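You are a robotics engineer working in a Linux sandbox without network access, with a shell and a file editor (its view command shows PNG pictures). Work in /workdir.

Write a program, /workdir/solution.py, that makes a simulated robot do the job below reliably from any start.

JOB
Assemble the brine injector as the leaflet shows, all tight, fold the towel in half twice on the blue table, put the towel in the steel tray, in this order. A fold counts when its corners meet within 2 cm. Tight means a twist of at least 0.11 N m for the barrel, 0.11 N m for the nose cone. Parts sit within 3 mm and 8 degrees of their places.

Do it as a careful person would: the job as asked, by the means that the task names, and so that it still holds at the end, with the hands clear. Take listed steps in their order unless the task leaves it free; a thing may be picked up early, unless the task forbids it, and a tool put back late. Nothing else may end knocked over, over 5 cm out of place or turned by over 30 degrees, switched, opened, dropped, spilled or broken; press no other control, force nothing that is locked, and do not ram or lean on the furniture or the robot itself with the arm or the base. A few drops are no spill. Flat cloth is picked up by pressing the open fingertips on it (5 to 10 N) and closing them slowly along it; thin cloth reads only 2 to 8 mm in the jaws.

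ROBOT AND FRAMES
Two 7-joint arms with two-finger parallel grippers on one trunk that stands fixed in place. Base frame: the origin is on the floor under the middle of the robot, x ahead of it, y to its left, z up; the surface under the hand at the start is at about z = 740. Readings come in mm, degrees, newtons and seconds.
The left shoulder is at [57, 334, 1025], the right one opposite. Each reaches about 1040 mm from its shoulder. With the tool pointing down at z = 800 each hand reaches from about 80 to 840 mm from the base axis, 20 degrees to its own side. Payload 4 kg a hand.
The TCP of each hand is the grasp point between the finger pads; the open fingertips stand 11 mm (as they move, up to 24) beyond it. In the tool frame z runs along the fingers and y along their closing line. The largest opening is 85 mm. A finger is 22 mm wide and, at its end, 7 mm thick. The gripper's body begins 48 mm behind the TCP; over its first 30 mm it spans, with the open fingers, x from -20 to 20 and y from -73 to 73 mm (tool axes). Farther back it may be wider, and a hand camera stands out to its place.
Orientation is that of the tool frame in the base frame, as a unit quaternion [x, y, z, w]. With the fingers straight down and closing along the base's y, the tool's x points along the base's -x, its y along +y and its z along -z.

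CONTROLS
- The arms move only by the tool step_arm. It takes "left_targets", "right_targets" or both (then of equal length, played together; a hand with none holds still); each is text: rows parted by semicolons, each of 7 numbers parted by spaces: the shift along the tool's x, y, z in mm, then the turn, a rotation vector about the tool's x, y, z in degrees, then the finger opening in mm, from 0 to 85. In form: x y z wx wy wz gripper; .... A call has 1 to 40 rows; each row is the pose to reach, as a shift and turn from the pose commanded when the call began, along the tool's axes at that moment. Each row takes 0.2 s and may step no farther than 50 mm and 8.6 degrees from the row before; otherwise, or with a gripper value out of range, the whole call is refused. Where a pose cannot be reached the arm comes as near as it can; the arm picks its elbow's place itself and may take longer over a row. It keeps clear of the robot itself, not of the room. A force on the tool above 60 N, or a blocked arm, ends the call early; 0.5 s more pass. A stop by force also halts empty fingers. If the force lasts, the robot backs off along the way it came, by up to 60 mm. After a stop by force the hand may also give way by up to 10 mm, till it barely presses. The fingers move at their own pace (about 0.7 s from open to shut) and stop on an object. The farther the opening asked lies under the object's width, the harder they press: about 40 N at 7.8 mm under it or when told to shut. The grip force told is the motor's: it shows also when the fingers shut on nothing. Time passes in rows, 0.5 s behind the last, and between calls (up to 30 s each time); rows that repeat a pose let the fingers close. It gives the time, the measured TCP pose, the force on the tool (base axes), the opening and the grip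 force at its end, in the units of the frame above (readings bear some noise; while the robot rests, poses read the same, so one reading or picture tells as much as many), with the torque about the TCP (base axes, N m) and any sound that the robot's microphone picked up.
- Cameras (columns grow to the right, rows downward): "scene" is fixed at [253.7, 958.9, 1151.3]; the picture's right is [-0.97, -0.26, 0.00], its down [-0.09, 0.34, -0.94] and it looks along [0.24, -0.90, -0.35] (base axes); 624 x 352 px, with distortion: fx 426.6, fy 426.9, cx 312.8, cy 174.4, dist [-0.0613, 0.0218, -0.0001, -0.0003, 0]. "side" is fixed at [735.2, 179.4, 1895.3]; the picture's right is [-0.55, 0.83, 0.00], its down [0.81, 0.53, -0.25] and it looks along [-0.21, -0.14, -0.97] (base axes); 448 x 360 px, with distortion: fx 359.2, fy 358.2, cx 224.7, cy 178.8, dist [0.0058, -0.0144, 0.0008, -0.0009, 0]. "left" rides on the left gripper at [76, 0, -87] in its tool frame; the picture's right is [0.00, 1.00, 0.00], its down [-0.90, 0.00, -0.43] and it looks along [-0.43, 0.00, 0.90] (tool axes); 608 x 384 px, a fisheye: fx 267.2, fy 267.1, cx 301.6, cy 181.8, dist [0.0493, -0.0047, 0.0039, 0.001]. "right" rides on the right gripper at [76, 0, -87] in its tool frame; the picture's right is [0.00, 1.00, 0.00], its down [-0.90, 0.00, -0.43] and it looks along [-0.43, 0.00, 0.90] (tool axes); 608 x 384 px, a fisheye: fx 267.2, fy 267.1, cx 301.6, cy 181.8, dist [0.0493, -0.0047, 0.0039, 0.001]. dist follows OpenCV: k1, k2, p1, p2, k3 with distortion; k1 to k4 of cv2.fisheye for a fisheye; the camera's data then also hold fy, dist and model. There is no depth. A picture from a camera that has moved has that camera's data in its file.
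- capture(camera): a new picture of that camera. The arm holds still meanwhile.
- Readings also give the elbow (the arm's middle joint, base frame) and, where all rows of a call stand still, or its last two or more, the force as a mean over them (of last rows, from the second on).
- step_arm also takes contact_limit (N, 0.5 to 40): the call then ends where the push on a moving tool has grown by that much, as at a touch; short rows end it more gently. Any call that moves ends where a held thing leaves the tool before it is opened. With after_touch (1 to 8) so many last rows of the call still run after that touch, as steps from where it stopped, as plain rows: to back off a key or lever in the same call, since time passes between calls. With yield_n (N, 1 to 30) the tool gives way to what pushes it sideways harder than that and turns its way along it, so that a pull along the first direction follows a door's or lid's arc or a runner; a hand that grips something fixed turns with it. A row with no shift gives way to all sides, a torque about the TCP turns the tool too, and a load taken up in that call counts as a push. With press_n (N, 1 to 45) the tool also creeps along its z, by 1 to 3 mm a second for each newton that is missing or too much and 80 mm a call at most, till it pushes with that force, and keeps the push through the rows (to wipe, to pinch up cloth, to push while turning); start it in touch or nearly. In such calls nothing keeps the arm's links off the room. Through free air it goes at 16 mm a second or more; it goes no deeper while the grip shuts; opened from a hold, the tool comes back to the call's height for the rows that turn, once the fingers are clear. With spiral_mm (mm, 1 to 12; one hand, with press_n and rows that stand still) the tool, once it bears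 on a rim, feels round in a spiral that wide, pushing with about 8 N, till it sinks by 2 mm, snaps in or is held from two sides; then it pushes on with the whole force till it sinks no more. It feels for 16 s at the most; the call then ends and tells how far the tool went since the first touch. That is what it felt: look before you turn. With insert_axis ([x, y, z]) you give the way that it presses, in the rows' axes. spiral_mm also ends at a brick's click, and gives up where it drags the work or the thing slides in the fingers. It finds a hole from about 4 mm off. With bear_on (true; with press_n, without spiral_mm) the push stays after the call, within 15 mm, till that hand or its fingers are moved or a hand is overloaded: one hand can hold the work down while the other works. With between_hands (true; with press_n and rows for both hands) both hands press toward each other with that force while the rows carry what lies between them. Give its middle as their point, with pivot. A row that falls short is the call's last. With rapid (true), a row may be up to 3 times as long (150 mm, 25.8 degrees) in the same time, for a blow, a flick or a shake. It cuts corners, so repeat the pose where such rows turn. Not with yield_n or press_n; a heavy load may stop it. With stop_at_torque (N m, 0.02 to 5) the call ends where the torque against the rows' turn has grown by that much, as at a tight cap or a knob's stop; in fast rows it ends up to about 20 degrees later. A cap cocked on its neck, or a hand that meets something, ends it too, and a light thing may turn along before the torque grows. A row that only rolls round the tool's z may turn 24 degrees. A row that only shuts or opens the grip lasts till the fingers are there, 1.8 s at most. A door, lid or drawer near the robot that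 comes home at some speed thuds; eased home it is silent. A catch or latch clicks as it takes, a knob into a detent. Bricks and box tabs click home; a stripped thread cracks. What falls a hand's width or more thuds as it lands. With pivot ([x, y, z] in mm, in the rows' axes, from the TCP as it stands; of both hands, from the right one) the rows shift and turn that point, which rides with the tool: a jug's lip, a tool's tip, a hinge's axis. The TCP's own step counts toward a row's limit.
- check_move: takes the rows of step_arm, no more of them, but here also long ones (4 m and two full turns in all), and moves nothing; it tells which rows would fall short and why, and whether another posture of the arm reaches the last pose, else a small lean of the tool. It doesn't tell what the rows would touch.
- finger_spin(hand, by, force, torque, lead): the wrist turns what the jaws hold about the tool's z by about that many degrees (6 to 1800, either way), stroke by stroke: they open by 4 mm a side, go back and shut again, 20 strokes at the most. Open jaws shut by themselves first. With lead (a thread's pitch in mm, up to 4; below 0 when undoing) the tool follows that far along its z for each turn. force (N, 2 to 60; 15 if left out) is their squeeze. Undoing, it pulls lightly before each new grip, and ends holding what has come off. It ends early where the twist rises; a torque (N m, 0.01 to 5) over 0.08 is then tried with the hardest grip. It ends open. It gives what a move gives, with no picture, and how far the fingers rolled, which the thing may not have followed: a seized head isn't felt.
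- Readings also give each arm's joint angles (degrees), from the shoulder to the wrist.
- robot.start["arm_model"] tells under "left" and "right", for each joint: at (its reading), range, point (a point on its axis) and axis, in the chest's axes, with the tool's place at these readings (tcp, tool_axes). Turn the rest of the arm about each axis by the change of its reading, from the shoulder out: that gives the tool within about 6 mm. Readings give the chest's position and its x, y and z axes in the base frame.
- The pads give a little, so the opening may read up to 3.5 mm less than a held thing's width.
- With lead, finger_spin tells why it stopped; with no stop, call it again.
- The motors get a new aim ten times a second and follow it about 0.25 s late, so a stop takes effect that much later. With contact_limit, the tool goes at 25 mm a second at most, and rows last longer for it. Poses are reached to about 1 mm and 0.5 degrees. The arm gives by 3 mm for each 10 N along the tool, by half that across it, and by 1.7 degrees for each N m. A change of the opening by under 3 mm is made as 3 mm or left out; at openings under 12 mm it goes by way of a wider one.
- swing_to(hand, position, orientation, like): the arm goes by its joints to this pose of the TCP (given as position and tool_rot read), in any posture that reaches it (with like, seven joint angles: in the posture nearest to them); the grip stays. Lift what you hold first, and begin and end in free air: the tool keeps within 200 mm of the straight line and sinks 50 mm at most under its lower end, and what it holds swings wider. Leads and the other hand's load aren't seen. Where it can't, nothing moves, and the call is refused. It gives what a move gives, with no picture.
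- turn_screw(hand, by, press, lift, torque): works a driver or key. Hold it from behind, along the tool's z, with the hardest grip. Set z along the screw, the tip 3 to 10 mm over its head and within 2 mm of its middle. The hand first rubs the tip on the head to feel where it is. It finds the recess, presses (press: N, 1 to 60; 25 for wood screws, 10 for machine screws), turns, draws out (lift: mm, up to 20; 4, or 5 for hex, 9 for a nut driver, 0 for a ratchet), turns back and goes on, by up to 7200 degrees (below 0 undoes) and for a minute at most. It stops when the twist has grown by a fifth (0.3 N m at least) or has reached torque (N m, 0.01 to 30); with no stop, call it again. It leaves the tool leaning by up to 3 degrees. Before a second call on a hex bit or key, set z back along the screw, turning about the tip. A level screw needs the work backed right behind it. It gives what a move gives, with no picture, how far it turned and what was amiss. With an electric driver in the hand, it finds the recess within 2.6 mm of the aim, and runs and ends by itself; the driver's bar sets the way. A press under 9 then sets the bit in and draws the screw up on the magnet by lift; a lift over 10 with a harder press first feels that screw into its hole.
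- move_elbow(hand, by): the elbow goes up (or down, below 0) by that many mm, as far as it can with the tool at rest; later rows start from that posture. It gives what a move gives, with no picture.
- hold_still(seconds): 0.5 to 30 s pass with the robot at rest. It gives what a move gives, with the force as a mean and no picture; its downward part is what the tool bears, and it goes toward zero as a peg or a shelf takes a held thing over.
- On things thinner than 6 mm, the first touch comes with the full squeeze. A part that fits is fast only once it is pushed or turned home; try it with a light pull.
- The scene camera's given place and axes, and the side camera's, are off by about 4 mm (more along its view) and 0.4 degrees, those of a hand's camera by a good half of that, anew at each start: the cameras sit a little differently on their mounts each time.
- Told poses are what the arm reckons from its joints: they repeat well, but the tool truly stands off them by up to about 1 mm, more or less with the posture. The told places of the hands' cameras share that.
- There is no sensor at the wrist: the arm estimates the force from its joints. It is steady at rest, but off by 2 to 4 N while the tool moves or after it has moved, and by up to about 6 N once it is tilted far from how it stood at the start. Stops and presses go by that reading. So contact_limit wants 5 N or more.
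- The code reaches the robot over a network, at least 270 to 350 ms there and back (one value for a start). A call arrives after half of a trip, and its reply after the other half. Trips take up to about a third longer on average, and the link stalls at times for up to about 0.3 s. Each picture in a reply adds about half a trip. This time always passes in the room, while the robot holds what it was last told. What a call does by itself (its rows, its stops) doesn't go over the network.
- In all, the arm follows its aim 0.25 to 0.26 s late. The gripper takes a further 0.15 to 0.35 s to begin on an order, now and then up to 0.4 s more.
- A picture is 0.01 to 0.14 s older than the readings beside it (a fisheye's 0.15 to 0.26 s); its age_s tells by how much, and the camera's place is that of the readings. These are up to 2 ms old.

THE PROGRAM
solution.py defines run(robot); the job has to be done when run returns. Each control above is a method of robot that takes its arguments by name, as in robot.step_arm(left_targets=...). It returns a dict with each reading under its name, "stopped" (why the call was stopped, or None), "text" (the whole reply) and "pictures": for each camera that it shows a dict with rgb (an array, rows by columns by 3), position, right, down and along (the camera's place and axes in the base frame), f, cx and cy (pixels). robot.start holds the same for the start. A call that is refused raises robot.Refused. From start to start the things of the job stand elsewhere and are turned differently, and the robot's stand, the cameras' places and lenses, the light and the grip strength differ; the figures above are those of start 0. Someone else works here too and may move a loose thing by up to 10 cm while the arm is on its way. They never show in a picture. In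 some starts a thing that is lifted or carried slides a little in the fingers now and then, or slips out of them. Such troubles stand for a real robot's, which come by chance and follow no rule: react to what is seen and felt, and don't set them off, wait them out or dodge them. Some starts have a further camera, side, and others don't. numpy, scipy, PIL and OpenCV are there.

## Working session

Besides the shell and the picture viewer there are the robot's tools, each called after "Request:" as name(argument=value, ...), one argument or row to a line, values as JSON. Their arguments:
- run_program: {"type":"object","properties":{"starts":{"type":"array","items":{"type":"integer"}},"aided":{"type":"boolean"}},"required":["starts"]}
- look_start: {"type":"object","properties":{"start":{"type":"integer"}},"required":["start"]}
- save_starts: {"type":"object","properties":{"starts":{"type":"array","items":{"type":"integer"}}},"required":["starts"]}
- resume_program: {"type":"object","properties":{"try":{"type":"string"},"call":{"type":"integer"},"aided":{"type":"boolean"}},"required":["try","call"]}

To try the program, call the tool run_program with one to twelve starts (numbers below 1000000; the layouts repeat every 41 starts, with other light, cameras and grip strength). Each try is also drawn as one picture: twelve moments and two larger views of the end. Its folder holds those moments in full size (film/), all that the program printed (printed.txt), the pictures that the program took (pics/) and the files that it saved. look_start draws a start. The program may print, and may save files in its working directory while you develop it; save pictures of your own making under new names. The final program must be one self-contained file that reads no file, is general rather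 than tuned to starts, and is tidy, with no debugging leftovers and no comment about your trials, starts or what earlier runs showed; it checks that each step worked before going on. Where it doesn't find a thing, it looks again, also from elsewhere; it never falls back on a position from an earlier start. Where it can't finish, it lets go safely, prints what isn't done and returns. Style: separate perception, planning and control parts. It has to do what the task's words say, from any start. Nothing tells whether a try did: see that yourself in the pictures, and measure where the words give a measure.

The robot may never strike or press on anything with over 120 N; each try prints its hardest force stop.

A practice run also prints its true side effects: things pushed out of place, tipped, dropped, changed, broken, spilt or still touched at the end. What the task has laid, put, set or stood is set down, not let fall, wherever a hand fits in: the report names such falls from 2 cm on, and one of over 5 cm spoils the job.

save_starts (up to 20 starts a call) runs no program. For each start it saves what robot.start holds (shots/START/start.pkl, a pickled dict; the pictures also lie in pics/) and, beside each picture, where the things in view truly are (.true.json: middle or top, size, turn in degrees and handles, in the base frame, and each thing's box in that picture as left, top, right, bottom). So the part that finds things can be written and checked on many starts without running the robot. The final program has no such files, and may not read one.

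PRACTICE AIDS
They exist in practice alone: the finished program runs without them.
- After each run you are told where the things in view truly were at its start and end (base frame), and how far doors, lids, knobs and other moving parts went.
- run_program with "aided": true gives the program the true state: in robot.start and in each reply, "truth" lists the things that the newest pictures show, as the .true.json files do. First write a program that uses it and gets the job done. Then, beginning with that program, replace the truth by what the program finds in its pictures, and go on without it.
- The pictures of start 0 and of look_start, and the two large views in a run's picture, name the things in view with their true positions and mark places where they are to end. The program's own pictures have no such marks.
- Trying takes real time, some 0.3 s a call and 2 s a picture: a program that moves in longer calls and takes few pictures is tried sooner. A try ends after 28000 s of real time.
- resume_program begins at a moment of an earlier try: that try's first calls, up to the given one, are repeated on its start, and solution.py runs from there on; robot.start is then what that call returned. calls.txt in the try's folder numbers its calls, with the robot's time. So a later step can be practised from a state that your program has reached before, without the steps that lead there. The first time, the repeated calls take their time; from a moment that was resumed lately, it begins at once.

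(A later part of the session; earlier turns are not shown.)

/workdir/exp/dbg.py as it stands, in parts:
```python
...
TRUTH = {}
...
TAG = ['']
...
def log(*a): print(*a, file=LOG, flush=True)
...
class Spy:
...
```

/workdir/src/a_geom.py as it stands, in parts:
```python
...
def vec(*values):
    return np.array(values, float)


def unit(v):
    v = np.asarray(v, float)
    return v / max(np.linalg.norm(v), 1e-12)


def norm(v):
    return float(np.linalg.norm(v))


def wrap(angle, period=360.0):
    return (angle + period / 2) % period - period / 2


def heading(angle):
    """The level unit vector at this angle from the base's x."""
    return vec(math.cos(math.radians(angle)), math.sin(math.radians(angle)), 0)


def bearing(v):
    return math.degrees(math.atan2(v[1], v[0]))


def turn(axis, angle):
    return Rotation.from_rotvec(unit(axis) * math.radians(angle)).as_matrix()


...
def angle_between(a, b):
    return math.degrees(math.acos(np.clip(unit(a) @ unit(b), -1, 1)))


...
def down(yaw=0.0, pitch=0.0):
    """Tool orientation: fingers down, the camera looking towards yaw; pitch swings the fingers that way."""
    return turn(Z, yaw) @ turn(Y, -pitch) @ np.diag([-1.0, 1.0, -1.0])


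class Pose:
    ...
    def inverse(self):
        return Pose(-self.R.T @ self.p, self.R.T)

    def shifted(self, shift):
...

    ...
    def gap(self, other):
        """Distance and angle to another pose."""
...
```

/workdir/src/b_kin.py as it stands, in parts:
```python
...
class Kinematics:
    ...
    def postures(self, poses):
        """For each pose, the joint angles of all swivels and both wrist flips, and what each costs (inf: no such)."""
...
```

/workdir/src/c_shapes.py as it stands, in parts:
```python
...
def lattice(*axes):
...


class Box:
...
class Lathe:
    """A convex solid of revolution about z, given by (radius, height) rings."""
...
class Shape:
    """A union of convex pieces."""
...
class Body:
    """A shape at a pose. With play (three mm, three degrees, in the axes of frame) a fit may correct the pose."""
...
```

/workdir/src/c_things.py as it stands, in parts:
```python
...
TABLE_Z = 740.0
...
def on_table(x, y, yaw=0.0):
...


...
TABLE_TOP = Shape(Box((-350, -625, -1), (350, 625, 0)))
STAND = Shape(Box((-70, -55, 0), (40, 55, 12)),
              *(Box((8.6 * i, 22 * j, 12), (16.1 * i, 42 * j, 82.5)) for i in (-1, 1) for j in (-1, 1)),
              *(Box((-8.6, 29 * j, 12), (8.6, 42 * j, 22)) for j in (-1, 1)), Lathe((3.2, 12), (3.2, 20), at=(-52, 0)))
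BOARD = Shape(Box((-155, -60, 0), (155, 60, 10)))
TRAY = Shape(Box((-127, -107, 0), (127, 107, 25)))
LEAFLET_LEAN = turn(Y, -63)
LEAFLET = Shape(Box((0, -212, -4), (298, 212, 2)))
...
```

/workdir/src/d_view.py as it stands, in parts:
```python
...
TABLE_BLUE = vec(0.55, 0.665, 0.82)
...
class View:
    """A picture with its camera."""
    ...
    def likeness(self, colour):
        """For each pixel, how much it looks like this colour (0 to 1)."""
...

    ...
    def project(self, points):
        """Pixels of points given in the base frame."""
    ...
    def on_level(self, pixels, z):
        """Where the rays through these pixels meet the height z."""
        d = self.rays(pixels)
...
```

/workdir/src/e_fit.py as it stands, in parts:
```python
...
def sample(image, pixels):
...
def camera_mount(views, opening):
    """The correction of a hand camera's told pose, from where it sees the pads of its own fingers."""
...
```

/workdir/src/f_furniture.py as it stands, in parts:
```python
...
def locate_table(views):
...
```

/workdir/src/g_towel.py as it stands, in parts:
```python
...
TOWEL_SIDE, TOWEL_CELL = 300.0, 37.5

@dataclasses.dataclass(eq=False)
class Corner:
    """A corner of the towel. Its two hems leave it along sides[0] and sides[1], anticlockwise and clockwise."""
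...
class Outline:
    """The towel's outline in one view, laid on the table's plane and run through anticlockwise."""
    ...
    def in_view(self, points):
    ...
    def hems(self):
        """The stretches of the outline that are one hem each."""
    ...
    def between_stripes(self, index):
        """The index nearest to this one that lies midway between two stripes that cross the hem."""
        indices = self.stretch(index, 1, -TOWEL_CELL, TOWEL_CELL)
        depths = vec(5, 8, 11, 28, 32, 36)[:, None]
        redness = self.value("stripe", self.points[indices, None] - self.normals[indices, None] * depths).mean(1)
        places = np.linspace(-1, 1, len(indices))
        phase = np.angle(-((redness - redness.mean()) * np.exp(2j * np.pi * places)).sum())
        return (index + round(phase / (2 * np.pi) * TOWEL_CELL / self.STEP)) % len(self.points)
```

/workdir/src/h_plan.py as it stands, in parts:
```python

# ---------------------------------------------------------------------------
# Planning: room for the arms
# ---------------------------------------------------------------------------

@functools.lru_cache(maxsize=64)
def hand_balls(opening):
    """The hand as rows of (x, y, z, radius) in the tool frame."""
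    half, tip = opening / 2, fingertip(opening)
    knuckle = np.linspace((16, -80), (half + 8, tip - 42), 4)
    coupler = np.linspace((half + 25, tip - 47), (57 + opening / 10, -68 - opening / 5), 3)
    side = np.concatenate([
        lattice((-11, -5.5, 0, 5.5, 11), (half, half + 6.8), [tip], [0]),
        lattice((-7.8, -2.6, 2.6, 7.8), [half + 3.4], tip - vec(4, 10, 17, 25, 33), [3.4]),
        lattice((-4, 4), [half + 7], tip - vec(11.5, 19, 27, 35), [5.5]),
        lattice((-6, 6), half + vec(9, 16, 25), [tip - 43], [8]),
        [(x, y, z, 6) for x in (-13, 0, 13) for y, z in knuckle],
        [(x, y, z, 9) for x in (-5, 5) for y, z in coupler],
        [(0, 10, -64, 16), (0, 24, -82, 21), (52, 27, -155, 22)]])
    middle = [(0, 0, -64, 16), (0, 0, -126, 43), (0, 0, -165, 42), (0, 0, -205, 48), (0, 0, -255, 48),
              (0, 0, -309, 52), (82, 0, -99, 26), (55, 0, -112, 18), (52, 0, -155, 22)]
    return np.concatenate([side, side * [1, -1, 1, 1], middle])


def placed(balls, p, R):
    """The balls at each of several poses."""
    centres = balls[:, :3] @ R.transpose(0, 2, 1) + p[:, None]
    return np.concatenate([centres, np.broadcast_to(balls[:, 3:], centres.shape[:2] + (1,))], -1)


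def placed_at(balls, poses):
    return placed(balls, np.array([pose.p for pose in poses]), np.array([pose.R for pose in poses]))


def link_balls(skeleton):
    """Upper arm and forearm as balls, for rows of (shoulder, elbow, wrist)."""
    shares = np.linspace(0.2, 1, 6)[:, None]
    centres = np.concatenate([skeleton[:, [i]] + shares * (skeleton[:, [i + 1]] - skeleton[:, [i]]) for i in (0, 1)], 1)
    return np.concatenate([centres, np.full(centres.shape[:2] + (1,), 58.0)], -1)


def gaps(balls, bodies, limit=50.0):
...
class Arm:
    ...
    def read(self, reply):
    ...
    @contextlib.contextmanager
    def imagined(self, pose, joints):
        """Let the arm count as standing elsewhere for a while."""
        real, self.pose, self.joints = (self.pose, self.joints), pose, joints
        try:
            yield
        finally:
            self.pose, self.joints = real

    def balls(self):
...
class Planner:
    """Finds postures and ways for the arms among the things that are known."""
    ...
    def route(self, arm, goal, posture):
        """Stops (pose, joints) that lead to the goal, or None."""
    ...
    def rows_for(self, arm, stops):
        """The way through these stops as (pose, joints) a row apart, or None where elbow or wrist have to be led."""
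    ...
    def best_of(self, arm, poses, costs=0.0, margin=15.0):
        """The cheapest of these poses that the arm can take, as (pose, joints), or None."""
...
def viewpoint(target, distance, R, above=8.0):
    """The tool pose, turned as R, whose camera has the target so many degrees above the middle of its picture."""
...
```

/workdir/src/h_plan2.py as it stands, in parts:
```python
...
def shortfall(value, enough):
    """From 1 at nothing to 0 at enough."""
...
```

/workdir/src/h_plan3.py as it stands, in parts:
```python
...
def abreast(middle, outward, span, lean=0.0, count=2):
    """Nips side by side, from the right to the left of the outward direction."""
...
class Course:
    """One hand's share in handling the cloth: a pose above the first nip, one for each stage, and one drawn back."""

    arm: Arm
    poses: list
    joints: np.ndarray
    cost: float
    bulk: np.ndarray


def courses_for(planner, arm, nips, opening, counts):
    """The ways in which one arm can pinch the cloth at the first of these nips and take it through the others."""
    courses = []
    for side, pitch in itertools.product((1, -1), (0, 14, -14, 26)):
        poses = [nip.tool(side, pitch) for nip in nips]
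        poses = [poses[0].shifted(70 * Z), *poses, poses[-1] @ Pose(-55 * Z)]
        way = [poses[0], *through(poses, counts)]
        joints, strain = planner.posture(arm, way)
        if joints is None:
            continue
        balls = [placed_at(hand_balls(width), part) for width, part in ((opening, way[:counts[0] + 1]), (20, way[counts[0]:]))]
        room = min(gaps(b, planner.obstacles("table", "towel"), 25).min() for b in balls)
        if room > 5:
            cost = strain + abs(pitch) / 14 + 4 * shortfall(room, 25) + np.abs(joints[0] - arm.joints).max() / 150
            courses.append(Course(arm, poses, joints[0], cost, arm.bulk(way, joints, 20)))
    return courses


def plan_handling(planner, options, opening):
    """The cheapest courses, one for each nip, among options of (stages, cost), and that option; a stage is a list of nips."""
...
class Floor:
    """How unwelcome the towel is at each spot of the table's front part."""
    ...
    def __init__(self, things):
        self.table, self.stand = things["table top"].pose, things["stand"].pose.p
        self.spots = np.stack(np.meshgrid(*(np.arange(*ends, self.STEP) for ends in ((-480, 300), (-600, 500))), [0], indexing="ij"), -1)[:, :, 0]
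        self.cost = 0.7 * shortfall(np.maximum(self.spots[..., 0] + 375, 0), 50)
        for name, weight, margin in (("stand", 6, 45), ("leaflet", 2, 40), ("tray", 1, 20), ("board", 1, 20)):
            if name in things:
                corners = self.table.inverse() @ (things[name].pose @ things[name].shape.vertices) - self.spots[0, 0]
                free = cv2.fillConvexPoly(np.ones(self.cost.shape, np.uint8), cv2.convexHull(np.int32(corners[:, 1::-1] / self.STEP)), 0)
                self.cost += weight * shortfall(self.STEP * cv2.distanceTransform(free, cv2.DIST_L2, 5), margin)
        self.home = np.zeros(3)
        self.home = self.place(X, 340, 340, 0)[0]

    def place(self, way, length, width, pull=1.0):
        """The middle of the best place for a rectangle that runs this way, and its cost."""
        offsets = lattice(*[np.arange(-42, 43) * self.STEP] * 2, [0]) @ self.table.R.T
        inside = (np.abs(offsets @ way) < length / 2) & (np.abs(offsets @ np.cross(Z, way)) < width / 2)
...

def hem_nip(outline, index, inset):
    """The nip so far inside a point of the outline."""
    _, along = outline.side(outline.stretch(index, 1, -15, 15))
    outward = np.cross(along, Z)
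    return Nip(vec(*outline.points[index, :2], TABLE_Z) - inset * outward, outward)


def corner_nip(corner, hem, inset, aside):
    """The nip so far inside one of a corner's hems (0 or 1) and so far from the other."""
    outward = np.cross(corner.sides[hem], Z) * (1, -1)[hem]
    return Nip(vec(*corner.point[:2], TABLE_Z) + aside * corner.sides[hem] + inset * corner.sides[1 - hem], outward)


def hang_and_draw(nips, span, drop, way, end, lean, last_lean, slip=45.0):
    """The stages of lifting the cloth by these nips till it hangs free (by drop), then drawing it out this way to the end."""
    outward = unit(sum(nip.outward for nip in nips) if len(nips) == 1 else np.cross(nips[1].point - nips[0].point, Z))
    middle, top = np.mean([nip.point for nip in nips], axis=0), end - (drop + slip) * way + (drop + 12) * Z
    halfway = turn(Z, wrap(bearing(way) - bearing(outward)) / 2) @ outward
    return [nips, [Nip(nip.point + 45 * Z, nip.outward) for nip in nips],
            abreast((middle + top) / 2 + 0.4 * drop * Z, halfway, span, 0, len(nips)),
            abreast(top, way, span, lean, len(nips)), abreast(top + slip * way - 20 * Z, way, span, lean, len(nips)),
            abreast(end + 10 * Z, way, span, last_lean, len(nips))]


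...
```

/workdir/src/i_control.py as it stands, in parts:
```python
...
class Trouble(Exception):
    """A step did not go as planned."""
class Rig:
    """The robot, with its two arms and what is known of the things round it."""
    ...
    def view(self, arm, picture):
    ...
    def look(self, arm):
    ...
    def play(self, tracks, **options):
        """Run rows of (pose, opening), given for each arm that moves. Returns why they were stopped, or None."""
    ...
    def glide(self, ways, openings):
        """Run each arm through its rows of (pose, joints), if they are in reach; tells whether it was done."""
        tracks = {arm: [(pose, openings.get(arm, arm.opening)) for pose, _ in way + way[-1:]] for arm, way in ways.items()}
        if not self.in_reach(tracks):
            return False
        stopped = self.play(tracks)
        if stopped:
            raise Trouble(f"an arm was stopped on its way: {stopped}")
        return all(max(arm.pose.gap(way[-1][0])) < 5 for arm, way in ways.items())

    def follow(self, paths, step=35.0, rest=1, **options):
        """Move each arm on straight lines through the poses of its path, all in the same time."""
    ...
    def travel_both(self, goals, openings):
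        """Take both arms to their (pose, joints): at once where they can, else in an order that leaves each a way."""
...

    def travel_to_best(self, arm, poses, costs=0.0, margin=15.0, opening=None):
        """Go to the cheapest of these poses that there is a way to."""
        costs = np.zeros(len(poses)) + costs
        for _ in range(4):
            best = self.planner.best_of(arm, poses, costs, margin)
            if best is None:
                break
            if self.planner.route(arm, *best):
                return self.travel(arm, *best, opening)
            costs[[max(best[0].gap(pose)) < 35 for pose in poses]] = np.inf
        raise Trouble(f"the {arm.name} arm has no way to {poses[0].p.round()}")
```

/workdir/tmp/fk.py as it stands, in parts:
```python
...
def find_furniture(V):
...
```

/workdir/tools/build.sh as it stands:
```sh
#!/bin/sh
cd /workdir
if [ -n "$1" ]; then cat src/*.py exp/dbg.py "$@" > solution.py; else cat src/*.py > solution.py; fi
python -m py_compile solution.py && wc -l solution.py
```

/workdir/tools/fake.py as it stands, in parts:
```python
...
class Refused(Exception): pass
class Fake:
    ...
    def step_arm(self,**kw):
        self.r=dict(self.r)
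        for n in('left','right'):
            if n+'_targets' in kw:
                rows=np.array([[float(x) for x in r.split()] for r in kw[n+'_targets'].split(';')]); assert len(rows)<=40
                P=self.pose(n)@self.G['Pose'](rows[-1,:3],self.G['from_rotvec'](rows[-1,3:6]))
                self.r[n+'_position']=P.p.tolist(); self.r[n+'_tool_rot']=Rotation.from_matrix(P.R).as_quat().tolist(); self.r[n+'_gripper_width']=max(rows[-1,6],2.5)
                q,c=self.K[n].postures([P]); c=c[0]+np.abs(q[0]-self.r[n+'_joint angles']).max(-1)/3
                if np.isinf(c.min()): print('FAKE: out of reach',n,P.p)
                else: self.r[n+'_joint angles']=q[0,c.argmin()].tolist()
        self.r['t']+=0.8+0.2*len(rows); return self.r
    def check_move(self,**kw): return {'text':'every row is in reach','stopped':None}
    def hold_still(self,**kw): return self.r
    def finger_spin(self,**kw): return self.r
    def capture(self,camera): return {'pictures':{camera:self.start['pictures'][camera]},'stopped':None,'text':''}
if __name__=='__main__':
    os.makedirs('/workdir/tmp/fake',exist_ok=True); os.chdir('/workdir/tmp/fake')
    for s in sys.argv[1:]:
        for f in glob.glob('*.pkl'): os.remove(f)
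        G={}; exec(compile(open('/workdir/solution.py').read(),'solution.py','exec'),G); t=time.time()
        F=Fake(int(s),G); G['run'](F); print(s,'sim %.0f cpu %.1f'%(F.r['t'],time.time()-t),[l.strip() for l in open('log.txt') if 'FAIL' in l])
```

```bash
cd /workdir && python - <<'EOF'
import re
def sub(f,a,b,n=1):
    s=open(f).read(); assert s.count(a)>=1,(f,a); open(f,'w').write(s.replace(a,b,n))
# ---- perception
sub('src/g_towel.py','''        return (index + round(phase / (2 * np.pi) * TOWEL_CELL / self.STEP)) % len(self.points)
''','''        return (index + round(phase / (2 * np.pi) * TOWEL_CELL / self.STEP)) % len(self.points)

    def hem_middles(self):
        """The middle of each hem that lies open that far from a corner, and the hem's direction; found by its stripes."""
        middles = []
        for hem in self.hems():
            anchors = [(corner, way) for corner, way in zip(hem.ends, (1, -1)) if corner]
            if anchors and hem.length > TOWEL_SIDE / 2 + 22:
                corner, way = max(anchors, key=lambda anchor: anchor[0].score)
                index = corner.index
                for _ in range(4):
                    index = self.between_stripes(index + way * int(TOWEL_CELL / self.STEP))
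                run = self.points[index] - corner.point
                if abs(norm(run) - TOWEL_SIDE / 2) < 17:
                    middles.append((self.points[index], way * unit(run)))
        return middles

    def rectangle(self):
        """The rectangle that fits best: its pose (x along it), its length and width, and the outline's share on it."""
        yaw = np.angle(((self.normals[:, 0] + 1j * self.normals[:, 1]) ** 4).sum(), deg=True) / 4
        ways = np.array([heading(yaw + 90 * i) for i in range(4)])
        reaches = np.array([np.median(self.points[np.argsort(self.normals @ way)[-len(self.points) // 7:]] @ way) for way in ways])
        sizes, middle = reaches[:2] + reaches[2:], (reaches[:2] - reaches[2:]) / 2 @ ways[:2]
        share = (np.abs((self.points @ ways.T - reaches).max(1)) < 10).mean()
        return on_table(*middle[:2], yaw + 90 * sizes.argmax()), sizes.max(), sizes.min(), share

    def shows_folds(self, count):
        """Whether this is the outline of a towel that is folded in half once, or twice."""
        _, length, width, share = self.rectangle()
        return abs(length - TOWEL_SIDE / count + 6) < 24 and abs(width - TOWEL_SIDE / 2 + 6) < 24 and share > 0.75

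    def body(self, height):
        (x, y), sizes, yaw = cv2.minAreaRect(np.float32(self.points[:, :2]))
        return Body(Shape(Box(vec(*sizes, 0) / -2, vec(*sizes, 2 * height) / 2)), on_table(x, y, yaw))

    def likeness_near(self, point, view):
        """How well a later view agrees with this one round a point (1 at best), or None where it shows too little."""
        spots = vec(*point[:2], self.level) + lattice(*[np.arange(-51, 52, 3.0)] * 2, [0])[None]
        seen = self.in_view(spots) & (sample(np.float32(view.open_to_view), view.project(spots)) > 0.9)
        if seen.sum() < 150:
            return None

        def pattern(view, spots):
            layers = np.array([sample(view.likeness(colour), view.project(spots))[seen] for colour in ("stripe", "cloth")])
            return unit((layers - layers.mean(1, keepdims=True)).ravel())

        before = pattern(self.view, spots)
        return max(before @ pattern(view, spots + shift) for shift in lattice(*[(-6, -3, 0, 3, 6)] * 2, [0]))
''')
# ---- planning
s=open('src/h_plan3.py').read()
s=s[:s.index('def hang_and_draw')]+'''def hang_and_draw(nips, span, drop, way, end, lean=0.0, clearance=15.0):
    """The stages of lifting the cloth by these nips till it hangs free (by drop), then drawing it out this way to the end."""
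    outward = nips[0].outward if len(nips) == 1 else unit(np.cross(nips[1].point - nips[0].point, Z))
    middle, top = np.mean([nip.point for nip in nips], axis=0), end - (drop + SLIP) * way + drop * Z
    early = min(max(drop - 170, 0) / 180, 0.5)
    hanging = middle + early * (top - middle) * [1, 1, 0] + ((1 - early / 4) * drop + clearance) * Z
    stages = [(hanging, turn(Z, early * wrap(bearing(way) - bearing(outward))) @ outward, 0), (top + clearance * Z, way, lean),
              (top + 15 * Z, way, lean), (top + SLIP * way - 22 * Z, way, lean), (end + 10 * Z, way, LAST_LEAN)]
    return [nips, [Nip(nip.point + 40 * Z, nip.outward) for nip in nips],
            *(abreast(point, direction, span, leaning, len(nips)) for point, direction, leaning in stages)]


def layings(floor, nips, span, drop, width, cost=0.0):
    """Options for laying the cloth out anew on the table."""
    options = []
    for way in map(heading, range(0, 360, 30)):
        middle, crowding = floor.place(bearing(way), 20 * round(drop / 20) + 80, width)
        for lean in (0, 30, 55)[:1 + (drop > 200) + (drop > 300)]:
            stages = hang_and_draw(nips, span, drop, way, middle + way * (drop / 2 + 8), lean, 15 if drop > 200 else 30)
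            track = np.array([[nip.point for nip in stage] for stage in stages])
            track = np.linspace(track[:-1], track[1:], 5)
            swing = angle_between(sum(nip.outward for nip in nips), way)
            nearness = shortfall(np.linalg.norm((track - floor.stand)[..., :2], axis=-1).min() - 60, 80)
            options.append((stages, cost + crowding + swing / 60 + lean / 60 + 10 * nearness))
    return options


def spreadings(floor, outline):
    """Options for getting the towel flatter: two hands on a long stretch of hem, else one on a corner."""
    options = []
    for hem in outline.hems():
        first, second = (corner_nip(corner, i) if corner else hem_nip(outline, hem.indices[index])
                         for i, (corner, index) in enumerate(zip(hem.ends, (14, -15))))
        span = FULL_SPAN if all(hem.ends) else min(max(0.97 * norm(second.point - first.point), 0.83 * (hem.length - 42)), FULL_SPAN)
        if span > (80 if any(hem.ends) else 130):
            cost = (FULL_SPAN - span) / 18 + 2.5 * hem.ends.count(None)
            options += layings(floor, [first, second], span, math.hypot(262, FULL_SPAN - span), 330, cost)
    tips = [(bend.point, -unit(bend.sides.sum(0)), 1 - bend.score) for bend in outline.bends[:4]]
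    middle = outline.points.mean(0)
    farthest = outline.points[(np.linalg.norm(outline.points - middle, axis=1) * outline.free).argmax()]
    for point, outward, doubt in [*tips, (farthest, unit(farthest - middle), 1.0)]:
        options += layings(floor, [Nip(vec(*point[:2], TABLE_Z) - 38 * outward, outward)], 0, 385, 220, 16 + 20 * doubt)
    return options


def halvings(floor, right, left, span, width):
    """Options for folding the cloth along the line through two nips, by lifting it there and laying it down doubled."""
    return [option for nips in ([right, left], [Nip(nip.point, -nip.outward) for nip in (left, right)])
            for option in layings(floor, nips, span, TOWEL_SIDE / 2 - 20, width)]


def first_folds(floor, outline):
    options = []
    for (p, a), (q, b) in itertools.combinations(outline.hem_middles(), 2):
        across = unit(q - p)
        if 262 < norm(q - p) < 320 and a @ b < -0.9 and abs((q - p) @ unit(a - b)) < 22:
            nips = [Nip(vec(*point[:2], TABLE_Z), np.cross(across, Z)) for point in (p + ASIDE * across, q - ASIDE * across)]
            options += halvings(floor, *nips, FULL_SPAN, 330)
    return options


def second_folds(floor, outline):
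    pose, _, width, _ = outline.rectangle()
    return halvings(floor, *abreast(pose.p, pose.R[:, 0], width - 2 * ASIDE), width - 2 * ASIDE - 2, 180)


def stowings(tray, outline, spine):
    """Options for drawing the folded towel into the tray by the edge that faces the way of its last fold."""
    pose, length, width, _ = outline.rectangle()
    outward, size = max(((sign * pose.R[:, i], size) for i, size in enumerate((length, width)) for sign in (1, -1)),
                        key=lambda side: side[0] @ spine)
    nip, drop = Nip(pose.p + (size / 2 - INSET) * outward, outward), size - INSET - 15
    ways = [(sign * tray.pose.R[:, i], reach, 3.0 * i) for i, reach in enumerate((58, 52)) for sign in (1, -1)]
    return [(hang_and_draw([nip], 0, drop, way, tray.pose.p + reach * way + 5 * Z, 0, 55), cost + angle_between(outward, way) / 60)
            for way, reach, cost in ways]
'''
s=s.replace('''@dataclasses.dataclass
class Nip:''','''INSET, ASIDE = 28.0, 22.0  # of a nip from the cloth's edges, along and across the closing line
FULL_SPAN = TOWEL_SIDE - 2 * ASIDE - 4
SLIP = 50.0  # how far the cloth is dragged as it is laid
LAST_LEAN = 25.0


@dataclasses.dataclass
class Nip:''')
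s=s.replace('''def hem_nip(outline, index, inset):
    """The nip so far inside a point of the outline."""''','''def hem_nip(outline, index):
    """The nip inside a point of the outline."""''').replace('TABLE_Z) - inset * outward, outward)','TABLE_Z) - INSET * outward, outward)')
s=s.replace('''def corner_nip(corner, hem, inset, aside):
    """The nip so far inside one of a corner's hems (0 or 1) and so far from the other."""''','''def corner_nip(corner, hem):
    """The nip at a corner that closes across one of its hems (0 or 1)."""''').replace('aside * corner.sides[hem] + inset *','ASIDE * corner.sides[hem] + INSET *')
s=s.replace('''        self.home = self.place(X, 340, 340, 0)[0]

    def place(self, way, length, width, pull=1.0):
        """The middle of the best place for a rectangle that runs this way, and its cost."""
''','''        self.place = functools.cache(self.place)
        self.home = self.place(0, 340, 340, 0)[0]

    def place(self, yaw, length, width, pull=1.0):
        """The middle of the best place for a rectangle that runs this way, and its cost."""
        way = heading(yaw)
''')
open('src/h_plan3.py','w').write(s)
# ---- control
s=open('src/i_control.py').read()
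s=s.replace('''    def travel_to_best(self''','''    def other(self, arm):
        return self.right if arm is self.left else self.left

    def lead(self, arm, goal, opening, places, ahead=()):
        """Take an arm to its (pose, joints) while the other goes to one of its places, clear of the stops ahead too.

        The places are given by a function that returns poses and their costs."""
        other = self.other(arm)
        with arm.imagined(*goal, ahead):
            place = self.planner.best_of(other, *places(), 25)
        if place is None:
            raise Trouble(f"there is no place for the {other.name} arm")
        self.travel_both({arm: goal, other: place}, {arm: opening})

    def choice(self, arm, poses, costs=0.0):
        """The cheapest of these poses as (pose, joints), wherever the other arm is now."""
        goal = Planner([arm], self.things).best_of(arm, poses, costs)
        if goal is None:
            raise Trouble(f"the {arm.name} arm has no pose near {poses[0].p.round()}")
        return goal

    def travel_to_best(self''')
s=s.replace("openings.get(arm, arm.opening))","openings.get(arm) or arm.opening)")
open('src/i_control.py','w').write(s)
sub('src/h_plan.py','''    def imagined(self, pose, joints):
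        """Let the arm count as standing elsewhere for a while."""
        real, self.pose, self.joints = (self.pose, self.joints), pose, joints
        try:
            yield
        finally:
            self.pose, self.joints = real
''','''    def imagined(self, pose, joints, bound_for=()):
        """Let the arm count as standing elsewhere for a while."""
        real, self.pose, self.joints, self.bound_for = (self.pose, self.joints, self.bound_for), pose, joints, bound_for
        try:
            yield
        finally:
            self.pose, self.joints, self.bound_for = real
''')
open('src/l_towel.py','w').write('''

# ---------------------------------------------------------------------------
# Control: the towel
# ---------------------------------------------------------------------------

class TowelWork:
    """Spreads, folds and stows the towel, all by one means: pinch it up, let it hang, and draw it out flat."""

    PINCHES = {0: (40, 7), 1: (40, 9), 2: (40, 9)}  # opening and press, by the number of folds made

    def __init__(self, rig):
        self.rig, self.floor = rig, Floor(rig.things)
        self.spot = rig.things["towel"].pose.p
        self.folds, self.spine, self.wary = 0, X, True

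    def run(self):
        rig = self.rig
        for _ in range(14):
            outline = self.inspect()
            if self.folds and not outline.shows_folds(self.folds):
                self.folds = 0
            if self.folds == 2:
                self.find_tray(outline.view)
                if self.handle(stowings(rig.things["tray"], outline, self.spine), outline):
                    return self.inspect()
                continue
            folds = (second_folds if self.folds else first_folds)(self.floor, outline)
            if folds:
                self.folds += self.handle(folds, outline)
            else:
                self.handle(spreadings(self.floor, outline), outline)
        raise Trouble("the towel could not be folded")

    def find_tray(self, view):
        pass

    def aside(self, arm):
        """Places for an idle arm, out of the way and out of the picture."""
        side, yaw = arm.kinematics.outward, bearing(-arm.pose.R[:, 0] + arm.pose.R[:, 2])
        places = lattice((-90, -170), (330, 400), (1040, 1090), range(-90, 91, 30))
        poses = [Pose(vec(max(self.spot[0] + dx, 330), self.spot[1] + side * dy, z), down(yaw + dyaw)) for dx, dy, z, dyaw in places]
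        return poses, np.abs(places - places[3]) @ vec(1, 1, 1, 1) / 150

    def inspect(self):
        """The towel's outline, seen from above."""
        rig = self.rig
        for distance in (420, 420, 480, 540):
            turns_by = lattice(range(0, 360, 15), (-10, 0, 10, -25))
            poses = [viewpoint(self.spot, distance, down(*angles), 13) for angles in turns_by]
            goal = rig.choice(rig.right, poses, np.abs(turns_by[:, 1] + 10) / 10 + np.abs(wrap(turns_by[:, 0], 90)) / 45)
            rig.lead(rig.right, goal, 85, lambda: self.aside(rig.left))
            outline = Outline(rig.look(rig.right), rig.things, self.spot)
            if outline.area:
                rig.things["towel"] = outline.body(45)
                shift, self.spot = norm(rig.things["towel"].pose.p - self.spot), rig.things["towel"].pose.p
                if shift < 90 or outline.free.mean() > 0.95:
                    return outline
        raise Trouble("the towel is not to be seen")

    def handle(self, options, outline):
        """Carry out the best of these options; tells whether the cloth was held to the end."""
        rig, (opening, press) = self.rig, self.PINCHES[self.folds]
        courses, option = plan_handling(rig.planner, options, opening)
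        if courses is None:
            raise Trouble("the hands can't get at the towel")
        stages, arms = option[0], [course.arm for course in courses]
        if len(courses) == 2:
            rig.travel_both({c.arm: (c.poses[0], c.joints[0]) for c in courses}, dict.fromkeys(arms, opening))
        else:
            stops = list(zip(courses[0].way, courses[0].joints))
            rig.lead(arms[0], stops[0], opening, lambda: self.aside(rig.other(arms[0])), stops[::3])
        if self.wary and (outline.likeness_near(stages[0][-1].point, rig.look(arms[-1])) or 1) < 0.45:
            self.wary = False
            return False
        self.wary = True
        rig.follow({c.arm: [c.poses[1].shifted(9 * Z)] for c in courses}, step=15, rest=0)
        widths = [opening] * 8 + [*np.linspace(opening, 0, 8)[1:], 0]
        rig.play({c.arm: [(c.poses[1].shifted(9 * Z), width) for width in widths] for c in courses}, press_n=press)
        held = self.draw(courses, slice(2, 3), 12) and self.draw(courses, slice(3, 5), 25) and self.draw(courses, slice(5, -1), 18)
        if held:
            self.spot, self.spine = np.mean([nip.point for nip in (*stages[-3], *stages[-1])], axis=0), stages[-1][0].outward
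            self.spot = vec(*(self.spot + 0.5 * SLIP * self.spine)[:2], TABLE_Z)
        else:
            rig.follow({arm: [arm.pose.shifted((TABLE_Z + 45 - arm.pose.p[2]) * Z)] for arm in arms}, step=20, contact_limit=8)
        rig.play({arm: [(arm.pose, width) for width in (16, 32)] for arm in arms})
        rig.follow({arm: [arm.pose @ Pose(-55 * Z)] for arm in arms}, step=12)
        return held

    def draw(self, courses, stages, step):
        """Run through some stages; tells whether each hand still has the cloth."""
        stopped = self.rig.follow({course.arm: course.poses[stages] for course in courses}, step=step)
        return not stopped and min(course.arm.width for course in courses) > 0.9
''')
sub('src/h_plan3.py','''    poses: list
    joints: np.ndarray
''','''    poses: list
    way: list  # the same in shorter steps, each with its joint angles and the room that the arm takes up
    joints: np.ndarray
''')
sub('src/h_plan3.py',"Course(arm, poses, joints[0], cost,","Course(arm, poses, way, joints, cost,")
EOF
cat tmp/t3.py tmp/t8.py tmp/t2.py; ls runs/005_start14 | head -50 | tr '\n' ' '
```

```text
import sys; sys.path.insert(0,'tools')
from common import *
MM=pickle.load(open('tmp/mounts5.pkl','rb')); F=pickle.load(open('tmp/furn5.pkl','rb'))
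np.set_printoptions(precision=1)
SH={'table top':TABLE_TOP,'board':BOARD,'tray':TRAY,'leaflet':LEAFLET,'stand':STAND}
def furniture(s): return {'table':TABLE,**{n:Body(SH[n],Pose(*F[s][n])) for n in SH}}
def err(b,t,part):
    if b is None: return 99,99,'none'
    tb=true_body(t); d=b.middle-tb.middle; tilt=angle_between(b.axis,Z)
    a=abs(tilt-t['tilt']) if not part.either_way_up else min(abs(tilt-t['tilt']),abs(180-tilt-t['tilt']))
    y=wrap(bearing(b.pose.R[:,1])-t['yaw'],180) if part.wings else wrap(bearing(b.axis)-t['yaw']) if t['tilt']>60 else 0
    return norm(d),a,'%s t%.0f/%d y%.0f'%(d,tilt,t['tilt'],y)
if __name__=='__main__':
  ORDER=[CAP,CONE,PISTON,COLLAR,GUARD,NEEDLE,PLUNGER,NOZZLE,BARREL,SPRING]; R={}
  for s in map(int,sys.argv[1:]):
    V=[loadv(f,Pose(MM[s]['left'])) for f in files(5,s,'survey')+files(5,s,'over','left')]
    T=dict(truth(s)); [T.update(v.truth) for v in V]
    things=furniture(s); t0=time.time(); out='%2d'%s
    for p in ORDER:
        b,sc=search(p,V,things); e=err(b,T[p.name],p)
        if b is not None: things[p.name]=b
        out+=' %s %.2f'%(p.name.split()[-1][:4],sc)+(' [%s]'%e[2] if e[0]>4 or e[1]>12 else '')
    print(out,'%.0fs'%(time.time()-t0),flush=True)
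    pickle.dump({n:(b.pose.p,b.pose.R) for n,b in things.items()},open('tmp/things5_%d.pkl'%s,'wb'))
import sys; sys.path.insert(0,'tools')
from common import *
t=time.time()
H={p:holds_of(p) for p in PARTS}
if len(sys.argv)>2: print({p.name:len(h) for p,h in H.items()},time.time()-t)
for s in map(int,sys.argv[1:]):
    rig,V=start_views(s); rig.things.update(true_scene(s)); out='%2d'%s
    for p in PARTS:
        t=time.time()
        if p.name in rig.things:
            best,c=plan_transfer(H[p],[pick_station(rig.planner,rig.left,p,rig.things[p.name].pose),seat_station(rig.planner,rig.left,p)])
            out+=' |%s '%p.name.split()[-1][:3]+('NONE' if best is None else '%d %.0f'%(best[0].hold.slant[1],c))+(' %.0fs'%(time.time()-t) if time.time()-t>3 else '')
        rig.things[p.name]=p.at(seat_pose(p,rig.things['stand'],p.seat))
    print(out,flush=True)
import sys; sys.path.insert(0,'tools')
from common import *
C=pickle.load(open('tmp/cal.pkl','rb')); MM=pickle.load(open('tmp/mounts5.pkl','rb')); F={}
np.set_printoptions(precision=1)
for s in runstarts(5):
    rig,V=start_views(s,5)
    for v,n in zip(V,('left','right')): v.pose=v.pose@Pose(MM[s][n])
    V+=[loadv(files(5,s,'over',n)[0],Pose(MM[s][n])) for n in('left','right')]
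    T=dict(truth(s)); [T.update(v.truth) for v in V[2:]]
    t=time.time(); f=find_furniture(V); out='%2d'%s
    for n,tn in(('table top','blue table'),('board','drying board'),('tray','tray'),('leaflet','leaflet')):
        b,sc=f[n]; tr=T[tn]; out+=' | %s %.2f %s %.1f'%(n[:5],sc,b.middle[:2]-np.array(tr.get('centre',tr.get('top'))[:2]),wrap(bearing(b.pose.R[:,1])-tr['yaw'],180))
    b,sc=f['stand']; print(out,'| st %.2f'%sc,b.pose.p-C[s][2],'%.1f'%bearing(b.pose.R[:,0]),'%.1fs'%(time.time()-t))
    F[s]={n:(b.pose.p,b.pose.R) for n,(b,sc) in f.items()}
pickle.dump(F,open('tmp/furn5.pkl','wb'))
calls.txt film film.png log.txt pics printed.txt solution.py start.pkl v001_left_over.pkl v002_right_over.pkl v003_left_survey.pkl v004_left_survey.pkl v005_left_survey.pkl v006_left_stand.pkl v007_left_stand.pkl v008_left_stand.pkl v009_left_plunger.pkl v010_left_plunger.pkl v011_left_dose-collar.pkl v012_left_dose-collar.pkl v013_left_return-spring.pkl v014_left_return-spring.pkl v015_left_winged-cap.pkl v016_left_winged-cap.pkl v017_left_piston.pkl v018_left_piston.pkl v019_left_barrel.pkl v020_left_barrel.pkl v021_left_nose-cone.pkl v022_left_nose-cone.pkl v023_left_needle.pkl v024_left_needle.pkl v025_left_needle-guard.pkl v026_left_needle-guard.pkl v027_left_wide-nozzle.pkl v028_left_wide-nozzle.pkl v029_right_helper.pkl v030_right_helper.pkl 
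```

```bash
cd /workdir && python - <<'EOF'
s=open('tools/fake.py').read()
s=s.replace("""assert len(rows)<=40
""","""assert len(rows)<=40
                Ps=[self.G['Pose'](np.zeros(3))]+[self.G['Pose'](r[:3],self.G['from_rotvec'](r[3:6])) for r in rows]
                g=np.max([a.gap(b) for a,b in zip(Ps,Ps[1:])],axis=0)
                if g[0]>50 or g[1]>8.6: print('FAKE: row too long',g); raise Refused('row')
                for r_ in Ps[1:-1]:
                    q,c=self.K[n].postures([self.pose(n)@r_]); c=c[0]+np.abs(q[0]-self.r[n+'_joint angles']).max(-1)/3
                    if np.isfinite(c.min()): self.r[n+'_joint angles']=q[0,c.argmin()].tolist()
""")
s=s.replace("""    def capture(self,camera): return {'pictures':{camera:self.start['pictures'][camera]},'stopped':None,'text':''}
""","""    def capture(self,camera):
        pic=dict(self.start['pictures'][camera]); G=self.G
        if camera in('left','right'):
            C=self.pose(camera)@G['CAMERA']; pic.update(position=C.p,right=C.R[:,0],down=C.R[:,1],along=C.R[:,2])
            if 'render' in G: pic['rgb']=G['render'](pic,self)
        return {'pictures':{camera:pic},'stopped':None,'text':''}
""")
s=s.replace("F=Fake(int(s),G);","F=Fake(int(s),G); G['SEED']=int(s);").replace("F.r['t'],time.time()-t),[l.strip() for l in open('log.txt') if 'FAIL' in l])","F.r['t'],time.time()-t),'swings',open('log.txt').read().count('swing_to'),[l.strip() for l in open('log.txt') if 'Error' in l or 'Trouble' in l and 'raise' not in l],flush=True)")
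open('tools/fake.py','w').write(s)
EOF
cat > tmp/fk2.py <<'EOF'
CLOTH={}
def render(pic,F):
    v=View(pic); px=np.stack(np.meshgrid(np.arange(608),np.arange(384)),-1); P=v.on_level(px,742); q=CLOTH['pose'].inverse()@P; L,W=CLOTH['size']
    im=np.zeros((384,608,3))+v.table_colour; white=v.table_colour/TABLE_BLUE*0.85
    inside=(np.abs(q[...,0])<L/2)&(np.abs(q[...,1])<W/2)
    if CLOTH['cut']: inside&=(q[...,0]+q[...,1]<CLOTH['cut'])
    st=(np.abs((q[...,:2]+(L/2,W/2))%37.5-18.75)<4).any(-1)
    im[inside]=white; im[inside&st]=white*(0.85,0.3,0.3)
    return np.clip(im,0,255).astype(np.uint8)
_h=TowelWork.handle
def _handle(self,options,outline):
    n=self.folds; fold=options[0][0][0][0].point is not None and abs(options[0][0][4][0].point[2]-740-145)<5
    r=_h(self,options,outline)
    if r:
        size=(300,300) if not fold and n<2 else (150,300) if n==0 else (150,150)
        CLOTH.update(pose=on_table(*self.spot[:2],bearing(self.spine)),size=size,cut=0)
    return r
TowelWork.handle=_handle
def opening_scene(robot):
    robot = Spy(robot); rig = robot.rig = Rig(robot); T=TRUTH; th=rig.things; t = np.array(T['blue table']['top'])
    [rig.view(a, robot.start['pictures'][a.name]) for a in rig.arms]
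    th['table top'] = Body(TABLE_TOP, Pose(t)); th['stand'] = Body(STAND, Pose(t + [-50, 245, 0]), colour='white')
    th['tray']=Body(TRAY,on_table(*T['tray'].get('top',T['tray'].get('centre'))[:2],T['tray']['yaw']))
    l=T.get('leaflet',{'yaw':-90,'centre':t+[150,80,0]}); R=turn(Z,wrap(l['yaw']+90,180)); th['leaflet']=Body(LEAFLET,Pose(vec(*l['centre'][:2],740)-R@vec(96,0,0),R@LEAFLET_LEAN))
    rig.things['injector'] = Body(Shape(Lathe((22, 70), (22, 240)), Box((-8, -40, 70), (8, 40, 85)), Lathe((8, 12), (8, 52), at=(-52, 0))), rig.things['stand'].pose)
    CLOTH.update(pose=on_table(*T['towel']['centre'][:2],37*SEED),size=(220,220),cut=(-10,-120)[SEED%2])
    th['towel']=Body(Shape(Box((-130,-130,0),(130,130,70))),on_table(*T['towel']['centre'][:2]))
    return robot,rig
EOF
cat > exp/e7.py <<'EOF'
def opening_scene(robot):
    robot = Spy(robot); rig = robot.rig = Rig(robot); L, R = rig.arms
    V = [rig.view(a, robot.start['pictures'][a.name]) for a in rig.arms]
    table, _ = locate_table(V)
    rig.things['lid'] = Body(Shape(Box((0, -600, 0), (340, 500, 265))), table)
    TAG[0] = 'over'
    def over(y):
        poses = [Pose(vec(table.p[0] + dx, table.p[1] + y, 1065), down(yaw, pitch)) for dx in (-30, -80, -130, -200) for yaw in (160, 180, 200) for pitch in (-20, -30)]
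        return poses, np.arange(len(poses)) / 12
    rig.lead(L, rig.choice(L, *over(330)), 85, lambda: over(-170))
    for i, arm in enumerate(rig.arms):
        V.append(rig.look(arm))
        arm.mount = camera_mount(V[i::2], arm.width)
        for v in V[i::2]: v.pose = v.pose @ arm.mount
    del rig.things['lid']
    rig.things.update({n: b for n, (b, sc) in find_furniture(V).items()})
    rig.things['injector'] = Body(Shape(Lathe((22, 70), (22, 240)), Box((-8, -40, 70), (8, 40, 85)), Lathe((8, 12), (8, 52), at=(-52, 0))), rig.things['stand'].pose)
    rig.things['towel'] = Body(Shape(Box((-130,-130,0),(130,130,70))), on_table(*TRUTH['towel']['centre'][:2]))
    return robot, rig
def tw():
    t = TRUTH['towel']; c = np.array(t['own_corners'])
    return 'own %s open %s top %s' % ((c - [0, 0, 740]).astype(int).tolist(), t['lies_open'], t['top_z'] - 740), 'gaps', sorted(int(norm(a - b)) for a, b in itertools.combinations(c, 2)), {k: v for k, v in t.items() if k not in ('name', 'centre', 'corners', 'own_corners', 'lies_open', 'top_z', 'box')} or ''
def spy_towel():
    inspect, handle, draw, like, plan = TowelWork.inspect, TowelWork.handle, TowelWork.draw, Outline.likeness_near, plan_handling
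    def _inspect(self):
        TAG[0] = 'inspect%d' % self.folds
        o = inspect(self); own = np.array(TRUTH['towel']['own_corners']); r = o.rectangle()
        log('LOOK t=%.0f' % self.rig.reply['t'], 'folds', self.folds, 'area %.2f' % (o.area / 9e4), 'rect %.0f %.0f %.2f' % r[1:], 'corners', [(round(c.score, 2), int(np.linalg.norm(own - c.point, axis=1).min())) for c in o.corners], 'hems', [int(h.length) for h in o.hems() if h.length > 80], 'mids', len(o.hem_middles()), *tw())
        return o
    def _plan(planner, options, opening):
        t0 = time.time(); courses, option = plan(planner, options, opening); TAG[0] = 'pre'
        if courses: log('PLAN', '%.1fs' % (time.time() - t0), 'optcost %.1f' % option[1], 'span %.0f' % norm(option[0][2][0].point - option[0][2][-1].point), 'drop %.0f' % (option[0][4][0].point[2] - 755), 'way %.0f' % bearing(option[0][-1][0].outward), [(c.arm.name, round(c.cost, 1), c.poses[1].p.round().tolist(), round(angle_between(c.poses[1].R[:, 2], -Z))) for c in courses])
        return courses, option
    def _draw(self, courses, stages, step):
        r = draw(self, courses, stages, step); log('DRAW', stages.start, r, [c.arm.width for c in courses])
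        if stages.start == 3 and (self.folds or courses[0].poses[5].p[2] < 950):
            TAG[0] = 'hang%d' % self.folds; self.rig.robot.capture(camera='scene'); self.rig.look(courses[-1].arm); log('HANG', *tw())
        return r
    def _like(self, point, view):
        r = like(self, point, view); log('LIKE', r); return r
    TowelWork.inspect, TowelWork.draw, Outline.likeness_near = _inspect, _draw, _like; globals()['plan_handling'] = _plan
def towel_only(robot):
    robot, rig = opening_scene(robot); spy_towel()
    try: TowelWork(rig).run()
    except Exception: log('FAIL', traceback.format_exc())
run = towel_only
EOF
tools/build.sh exp/e7.py tmp/fk2.py && cat tools/par.sh && timeout 550 python tools/fake.py 0 1 && grep -E "LOOK|PLAN|LIKE|FAIL|Error|File" tmp/fake/log.txt | cut -c1-200
```

```text
2187 solution.py
#!/bin/bash
# par.sh script starts... : run on two cores
S=$1; shift; export OMP_NUM_THREADS=1 OPENBLAS_NUM_THREADS=1
printf '%s\n' "$@" | xargs -P2 -n1 python $S
0 sim 100 cpu 13.5 swings 0 ["Trouble: the arms are in each other's way"]
1 sim 90 cpu 5.3 swings 0 ["Trouble: the hands can't get at the towel"]
LOOK t=1 folds 0 area 0.05 rect 62 61 0.61 corners [(0.98, 137)] hems [81, 85] mids 0 own [[437, -33, 1], [548, -107, 27], [413, -105, 55], [362, 33, 4]] open 0.3 top 60.0 gaps [93, 99, 135, 137, 155,
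PLAN 0.6s optcost 17.8 span 0 drop 385 way -90 [('right', np.float64(2.3), [425.0, -194.0, 764.0], 0)]
LIKE 0.9904505555614694
LOOK t=34 folds 0 area 0.95 rect 300 290 1.00 corners [(0.95, 112), (0.95, 196)] hems [276, 303, 277] mids 3 own [[437, -33, 1], [548, -107, 27], [413, -105, 55], [362, 33, 4]] open 0.3 top 60.0 gaps 
PLAN 0.6s optcost 0.0 span 252 drop 130 way 0 [('right', np.float64(0.4), [413.0, -276.0, 764.0], 0), ('left', np.float64(1.3), [413.0, -21.0, 764.0], 0)]
LIKE 0.9791212022632757
LOOK t=58 folds 1 area 0.49 rect 300 150 1.00 corners [(0.97, 159), (0.96, 39), (0.96, 138), (0.95, 150)] hems [148, 297, 150, 298] mids 2 own [[437, -33, 1], [548, -107, 27], [413, -105, 55], [362, 3
PLAN 2.0s optcost 0.0 span 104 drop 130 way -90 [('left', np.float64(1.7), [417.0, -105.0, 766.0], 14), ('right', np.float64(0.7), [529.0, -105.0, 764.0], 0)]
LIKE 0.9914722462742349
LOOK t=90 folds 2 area 0.25 rect 150 150 1.00 corners [(0.98, 85), (0.97, 101), (0.95, 73), (0.95, 46)] hems [148, 147, 153, 145] mids 0 own [[437, -33, 1], [548, -107, 27], [413, -105, 55], [362, 33,
FAIL Traceback (most recent call last):
  File "solution.py", line 2157, in towel_only
  File "solution.py", line 1985, in run
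  File "solution.py", line 2172, in _handle
  File "solution.py", line 2026, in handle
```

```bash
cd /workdir && python - <<'EOF'
def sub(f,a,b,n=1):
    s=open(f).read(); assert s.count(a)>=1,(f,a); open(f,'w').write(s.replace(a,b,n))
sub('src/c_things.py',"TRAY = Shape(Box((-127, -107, 0), (127, 107, 25)))","""TRAY = Shape(Box((-127, -107, 0), (127, 107, 4)), *(Box((123 * s, -107, 0), (127 * s, 107, 25)) for s in (-1, 1)),
             *(Box((-127, 103 * s, 0), (127, 107 * s, 25)) for s in (-1, 1)))""")
EOF
tools/build.sh exp/e7.py tmp/fk2.py && timeout 550 python tools/fake.py 0; grep -E "LOOK|PLAN|FAIL|Error|File|#" tmp/fake/log.txt | cut -c1-170 | tail -22
```

```text
2188 solution.py
0 sim 100 cpu 13.6 swings 0 ["Trouble: the arms are in each other's way"]
  #30 step_arm t=74.4 l [596.2  76.8 819.5] F[0. 0. 0.] w32.0 r [370.2  76.8 819.5] F[0. 0. 0.] w32.0  rows 6 q7  
  #32 step_arm t=79.0 l [ 428.  245. 1040.] F[0. 0. 0.] w32.0 r [ 518.  -124.7 1060.6] F[0. 0. 0.] w85.0  rows 19 q77  
  #33 v005_right_inspect0.pkl
LOOK t=79 folds 0 area 0.99 rect 300 300 1.00 corners [(0.97, 167), (0.96, 178), (0.96, 60), (0.95, 198)] hems [295, 301, 297, 301] mids 4 own [[557, -99, 5], [647, -180,
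PLAN 3.3s optcost 0.1 span 252 drop 130 way 0 [('right', np.float64(0.3), [518.0, -212.0, 764.0], 0), ('left', np.float64(2.7), [518.0, 48.0, 766.0], 14)]
  #35 step_arm t=82.6 l [517.9  48.5 836.3] F[0. 0. 0.] w40.0 r [ 518.4 -212.3  834.4] F[0. 0. 0.] w40.0  rows 14 q77  
  #36 v006_left_pre.pkl
  #37 step_arm t=84.4 l [517.9  48.5 775.3] F[0. 0. 0.] w40.0 r [ 518.4 -212.3  773.4] F[0. 0. 0.] w40.0  rows 5 q7  
  #38 step_arm t=88.4 l [517.9  48.5 775.3] F[0. 0. 0.] w2.5 r [ 518.4 -212.3  773.4] F[0. 0. 0.] w2.5 {'press_n': 7} rows 16 q0  
  #39 step_arm t=90.0 l [517.9  48.5 806.3] F[0. 0. 0.] w2.5 r [ 518.4 -212.3  804.4] F[0. 0. 0.] w2.5  rows 4 q3  
  #40 step_arm t=93.0 l [405.   44.9 926.3] F[0. 0. 0.] w2.5 r [ 405.  -213.   924.4] F[0. 0. 0.] w2.5  rows 11 q22  
  #42 v007_left_hang0.pkl
  #43 step_arm t=97.0 l [595.   44.9 774.1] F[0. 0. 0.] w2.5 r [ 595.3 -213.   772.1] F[0. 0. 0.] w2.5  rows 16 q67  
  #44 step_arm t=98.2 l [595.   44.9 774.1] F[0. 0. 0.] w32.0 r [ 595.3 -213.   772.1] F[0. 0. 0.] w32.0  rows 2 q0  
  #45 step_arm t=100.2 l [617.6  58.2 822.5] F[0. 0. 0.] w32.0 r [ 618.6 -213.   822. ] F[0. 0. 0.] w32.0  rows 6 q12  
FAIL Traceback (most recent call last):
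  File "solution.py", line 2158, in towel_only
  File "solution.py", line 1981, in run
  File "solution.py", line 2141, in _inspect
  File "solution.py", line 2013, in inspect
  File "solution.py", line 1942, in lead
  File "solution.py", line 1928, in travel_both
```

```bash
cd /workdir && cat > tmp/fk3.py <<'EOF'
_tb=Rig.travel_both
def _travel_both(self,goals,openings):
    try: return _tb(self,goals,openings)
    except Trouble:
        for a in self.arms:
            print(a.name,a.pose.p,a.joints,'->',goals[a][0].p,goals[a][1],'alone',bool(Planner([a],self.things).route(a,*goals[a])),'now',bool(self.planner.route(a,*goals[a])))
            st=Planner([a],self.things).route(a,*goals[a]); print('  rows',st and bool(self.planner.rows_for(a,st)))
        raise
Rig.travel_both=_travel_both
EOF
tools/build.sh exp/e7.py tmp/fk2.py tmp/fk3.py && timeout 550 python tools/fake.py 0
```

```text
2197 solution.py
left [617.6  58.2 822.5] [ 14.3  74.2 -13.2  26.1  -6.4  98.5  68. ] -> [ 430.  243. 1040.] [-24.4  15.7 -47.5  94.9  12.1  74.4  29.8] alone False now False
  rows None
right [ 618.6 -213.   822. ] [  4.5  70.3 -19.8  33.9  12.9 101.8  74.8] -> [ 520.  -126.7 1060.6] [  0.6  26.3 -27.4  73.5   2.9  78.4  64.4] alone True now True
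  rows True
0 sim 100 cpu 14.1 swings 0 ["Trouble: the arms are in each other's way"]
```

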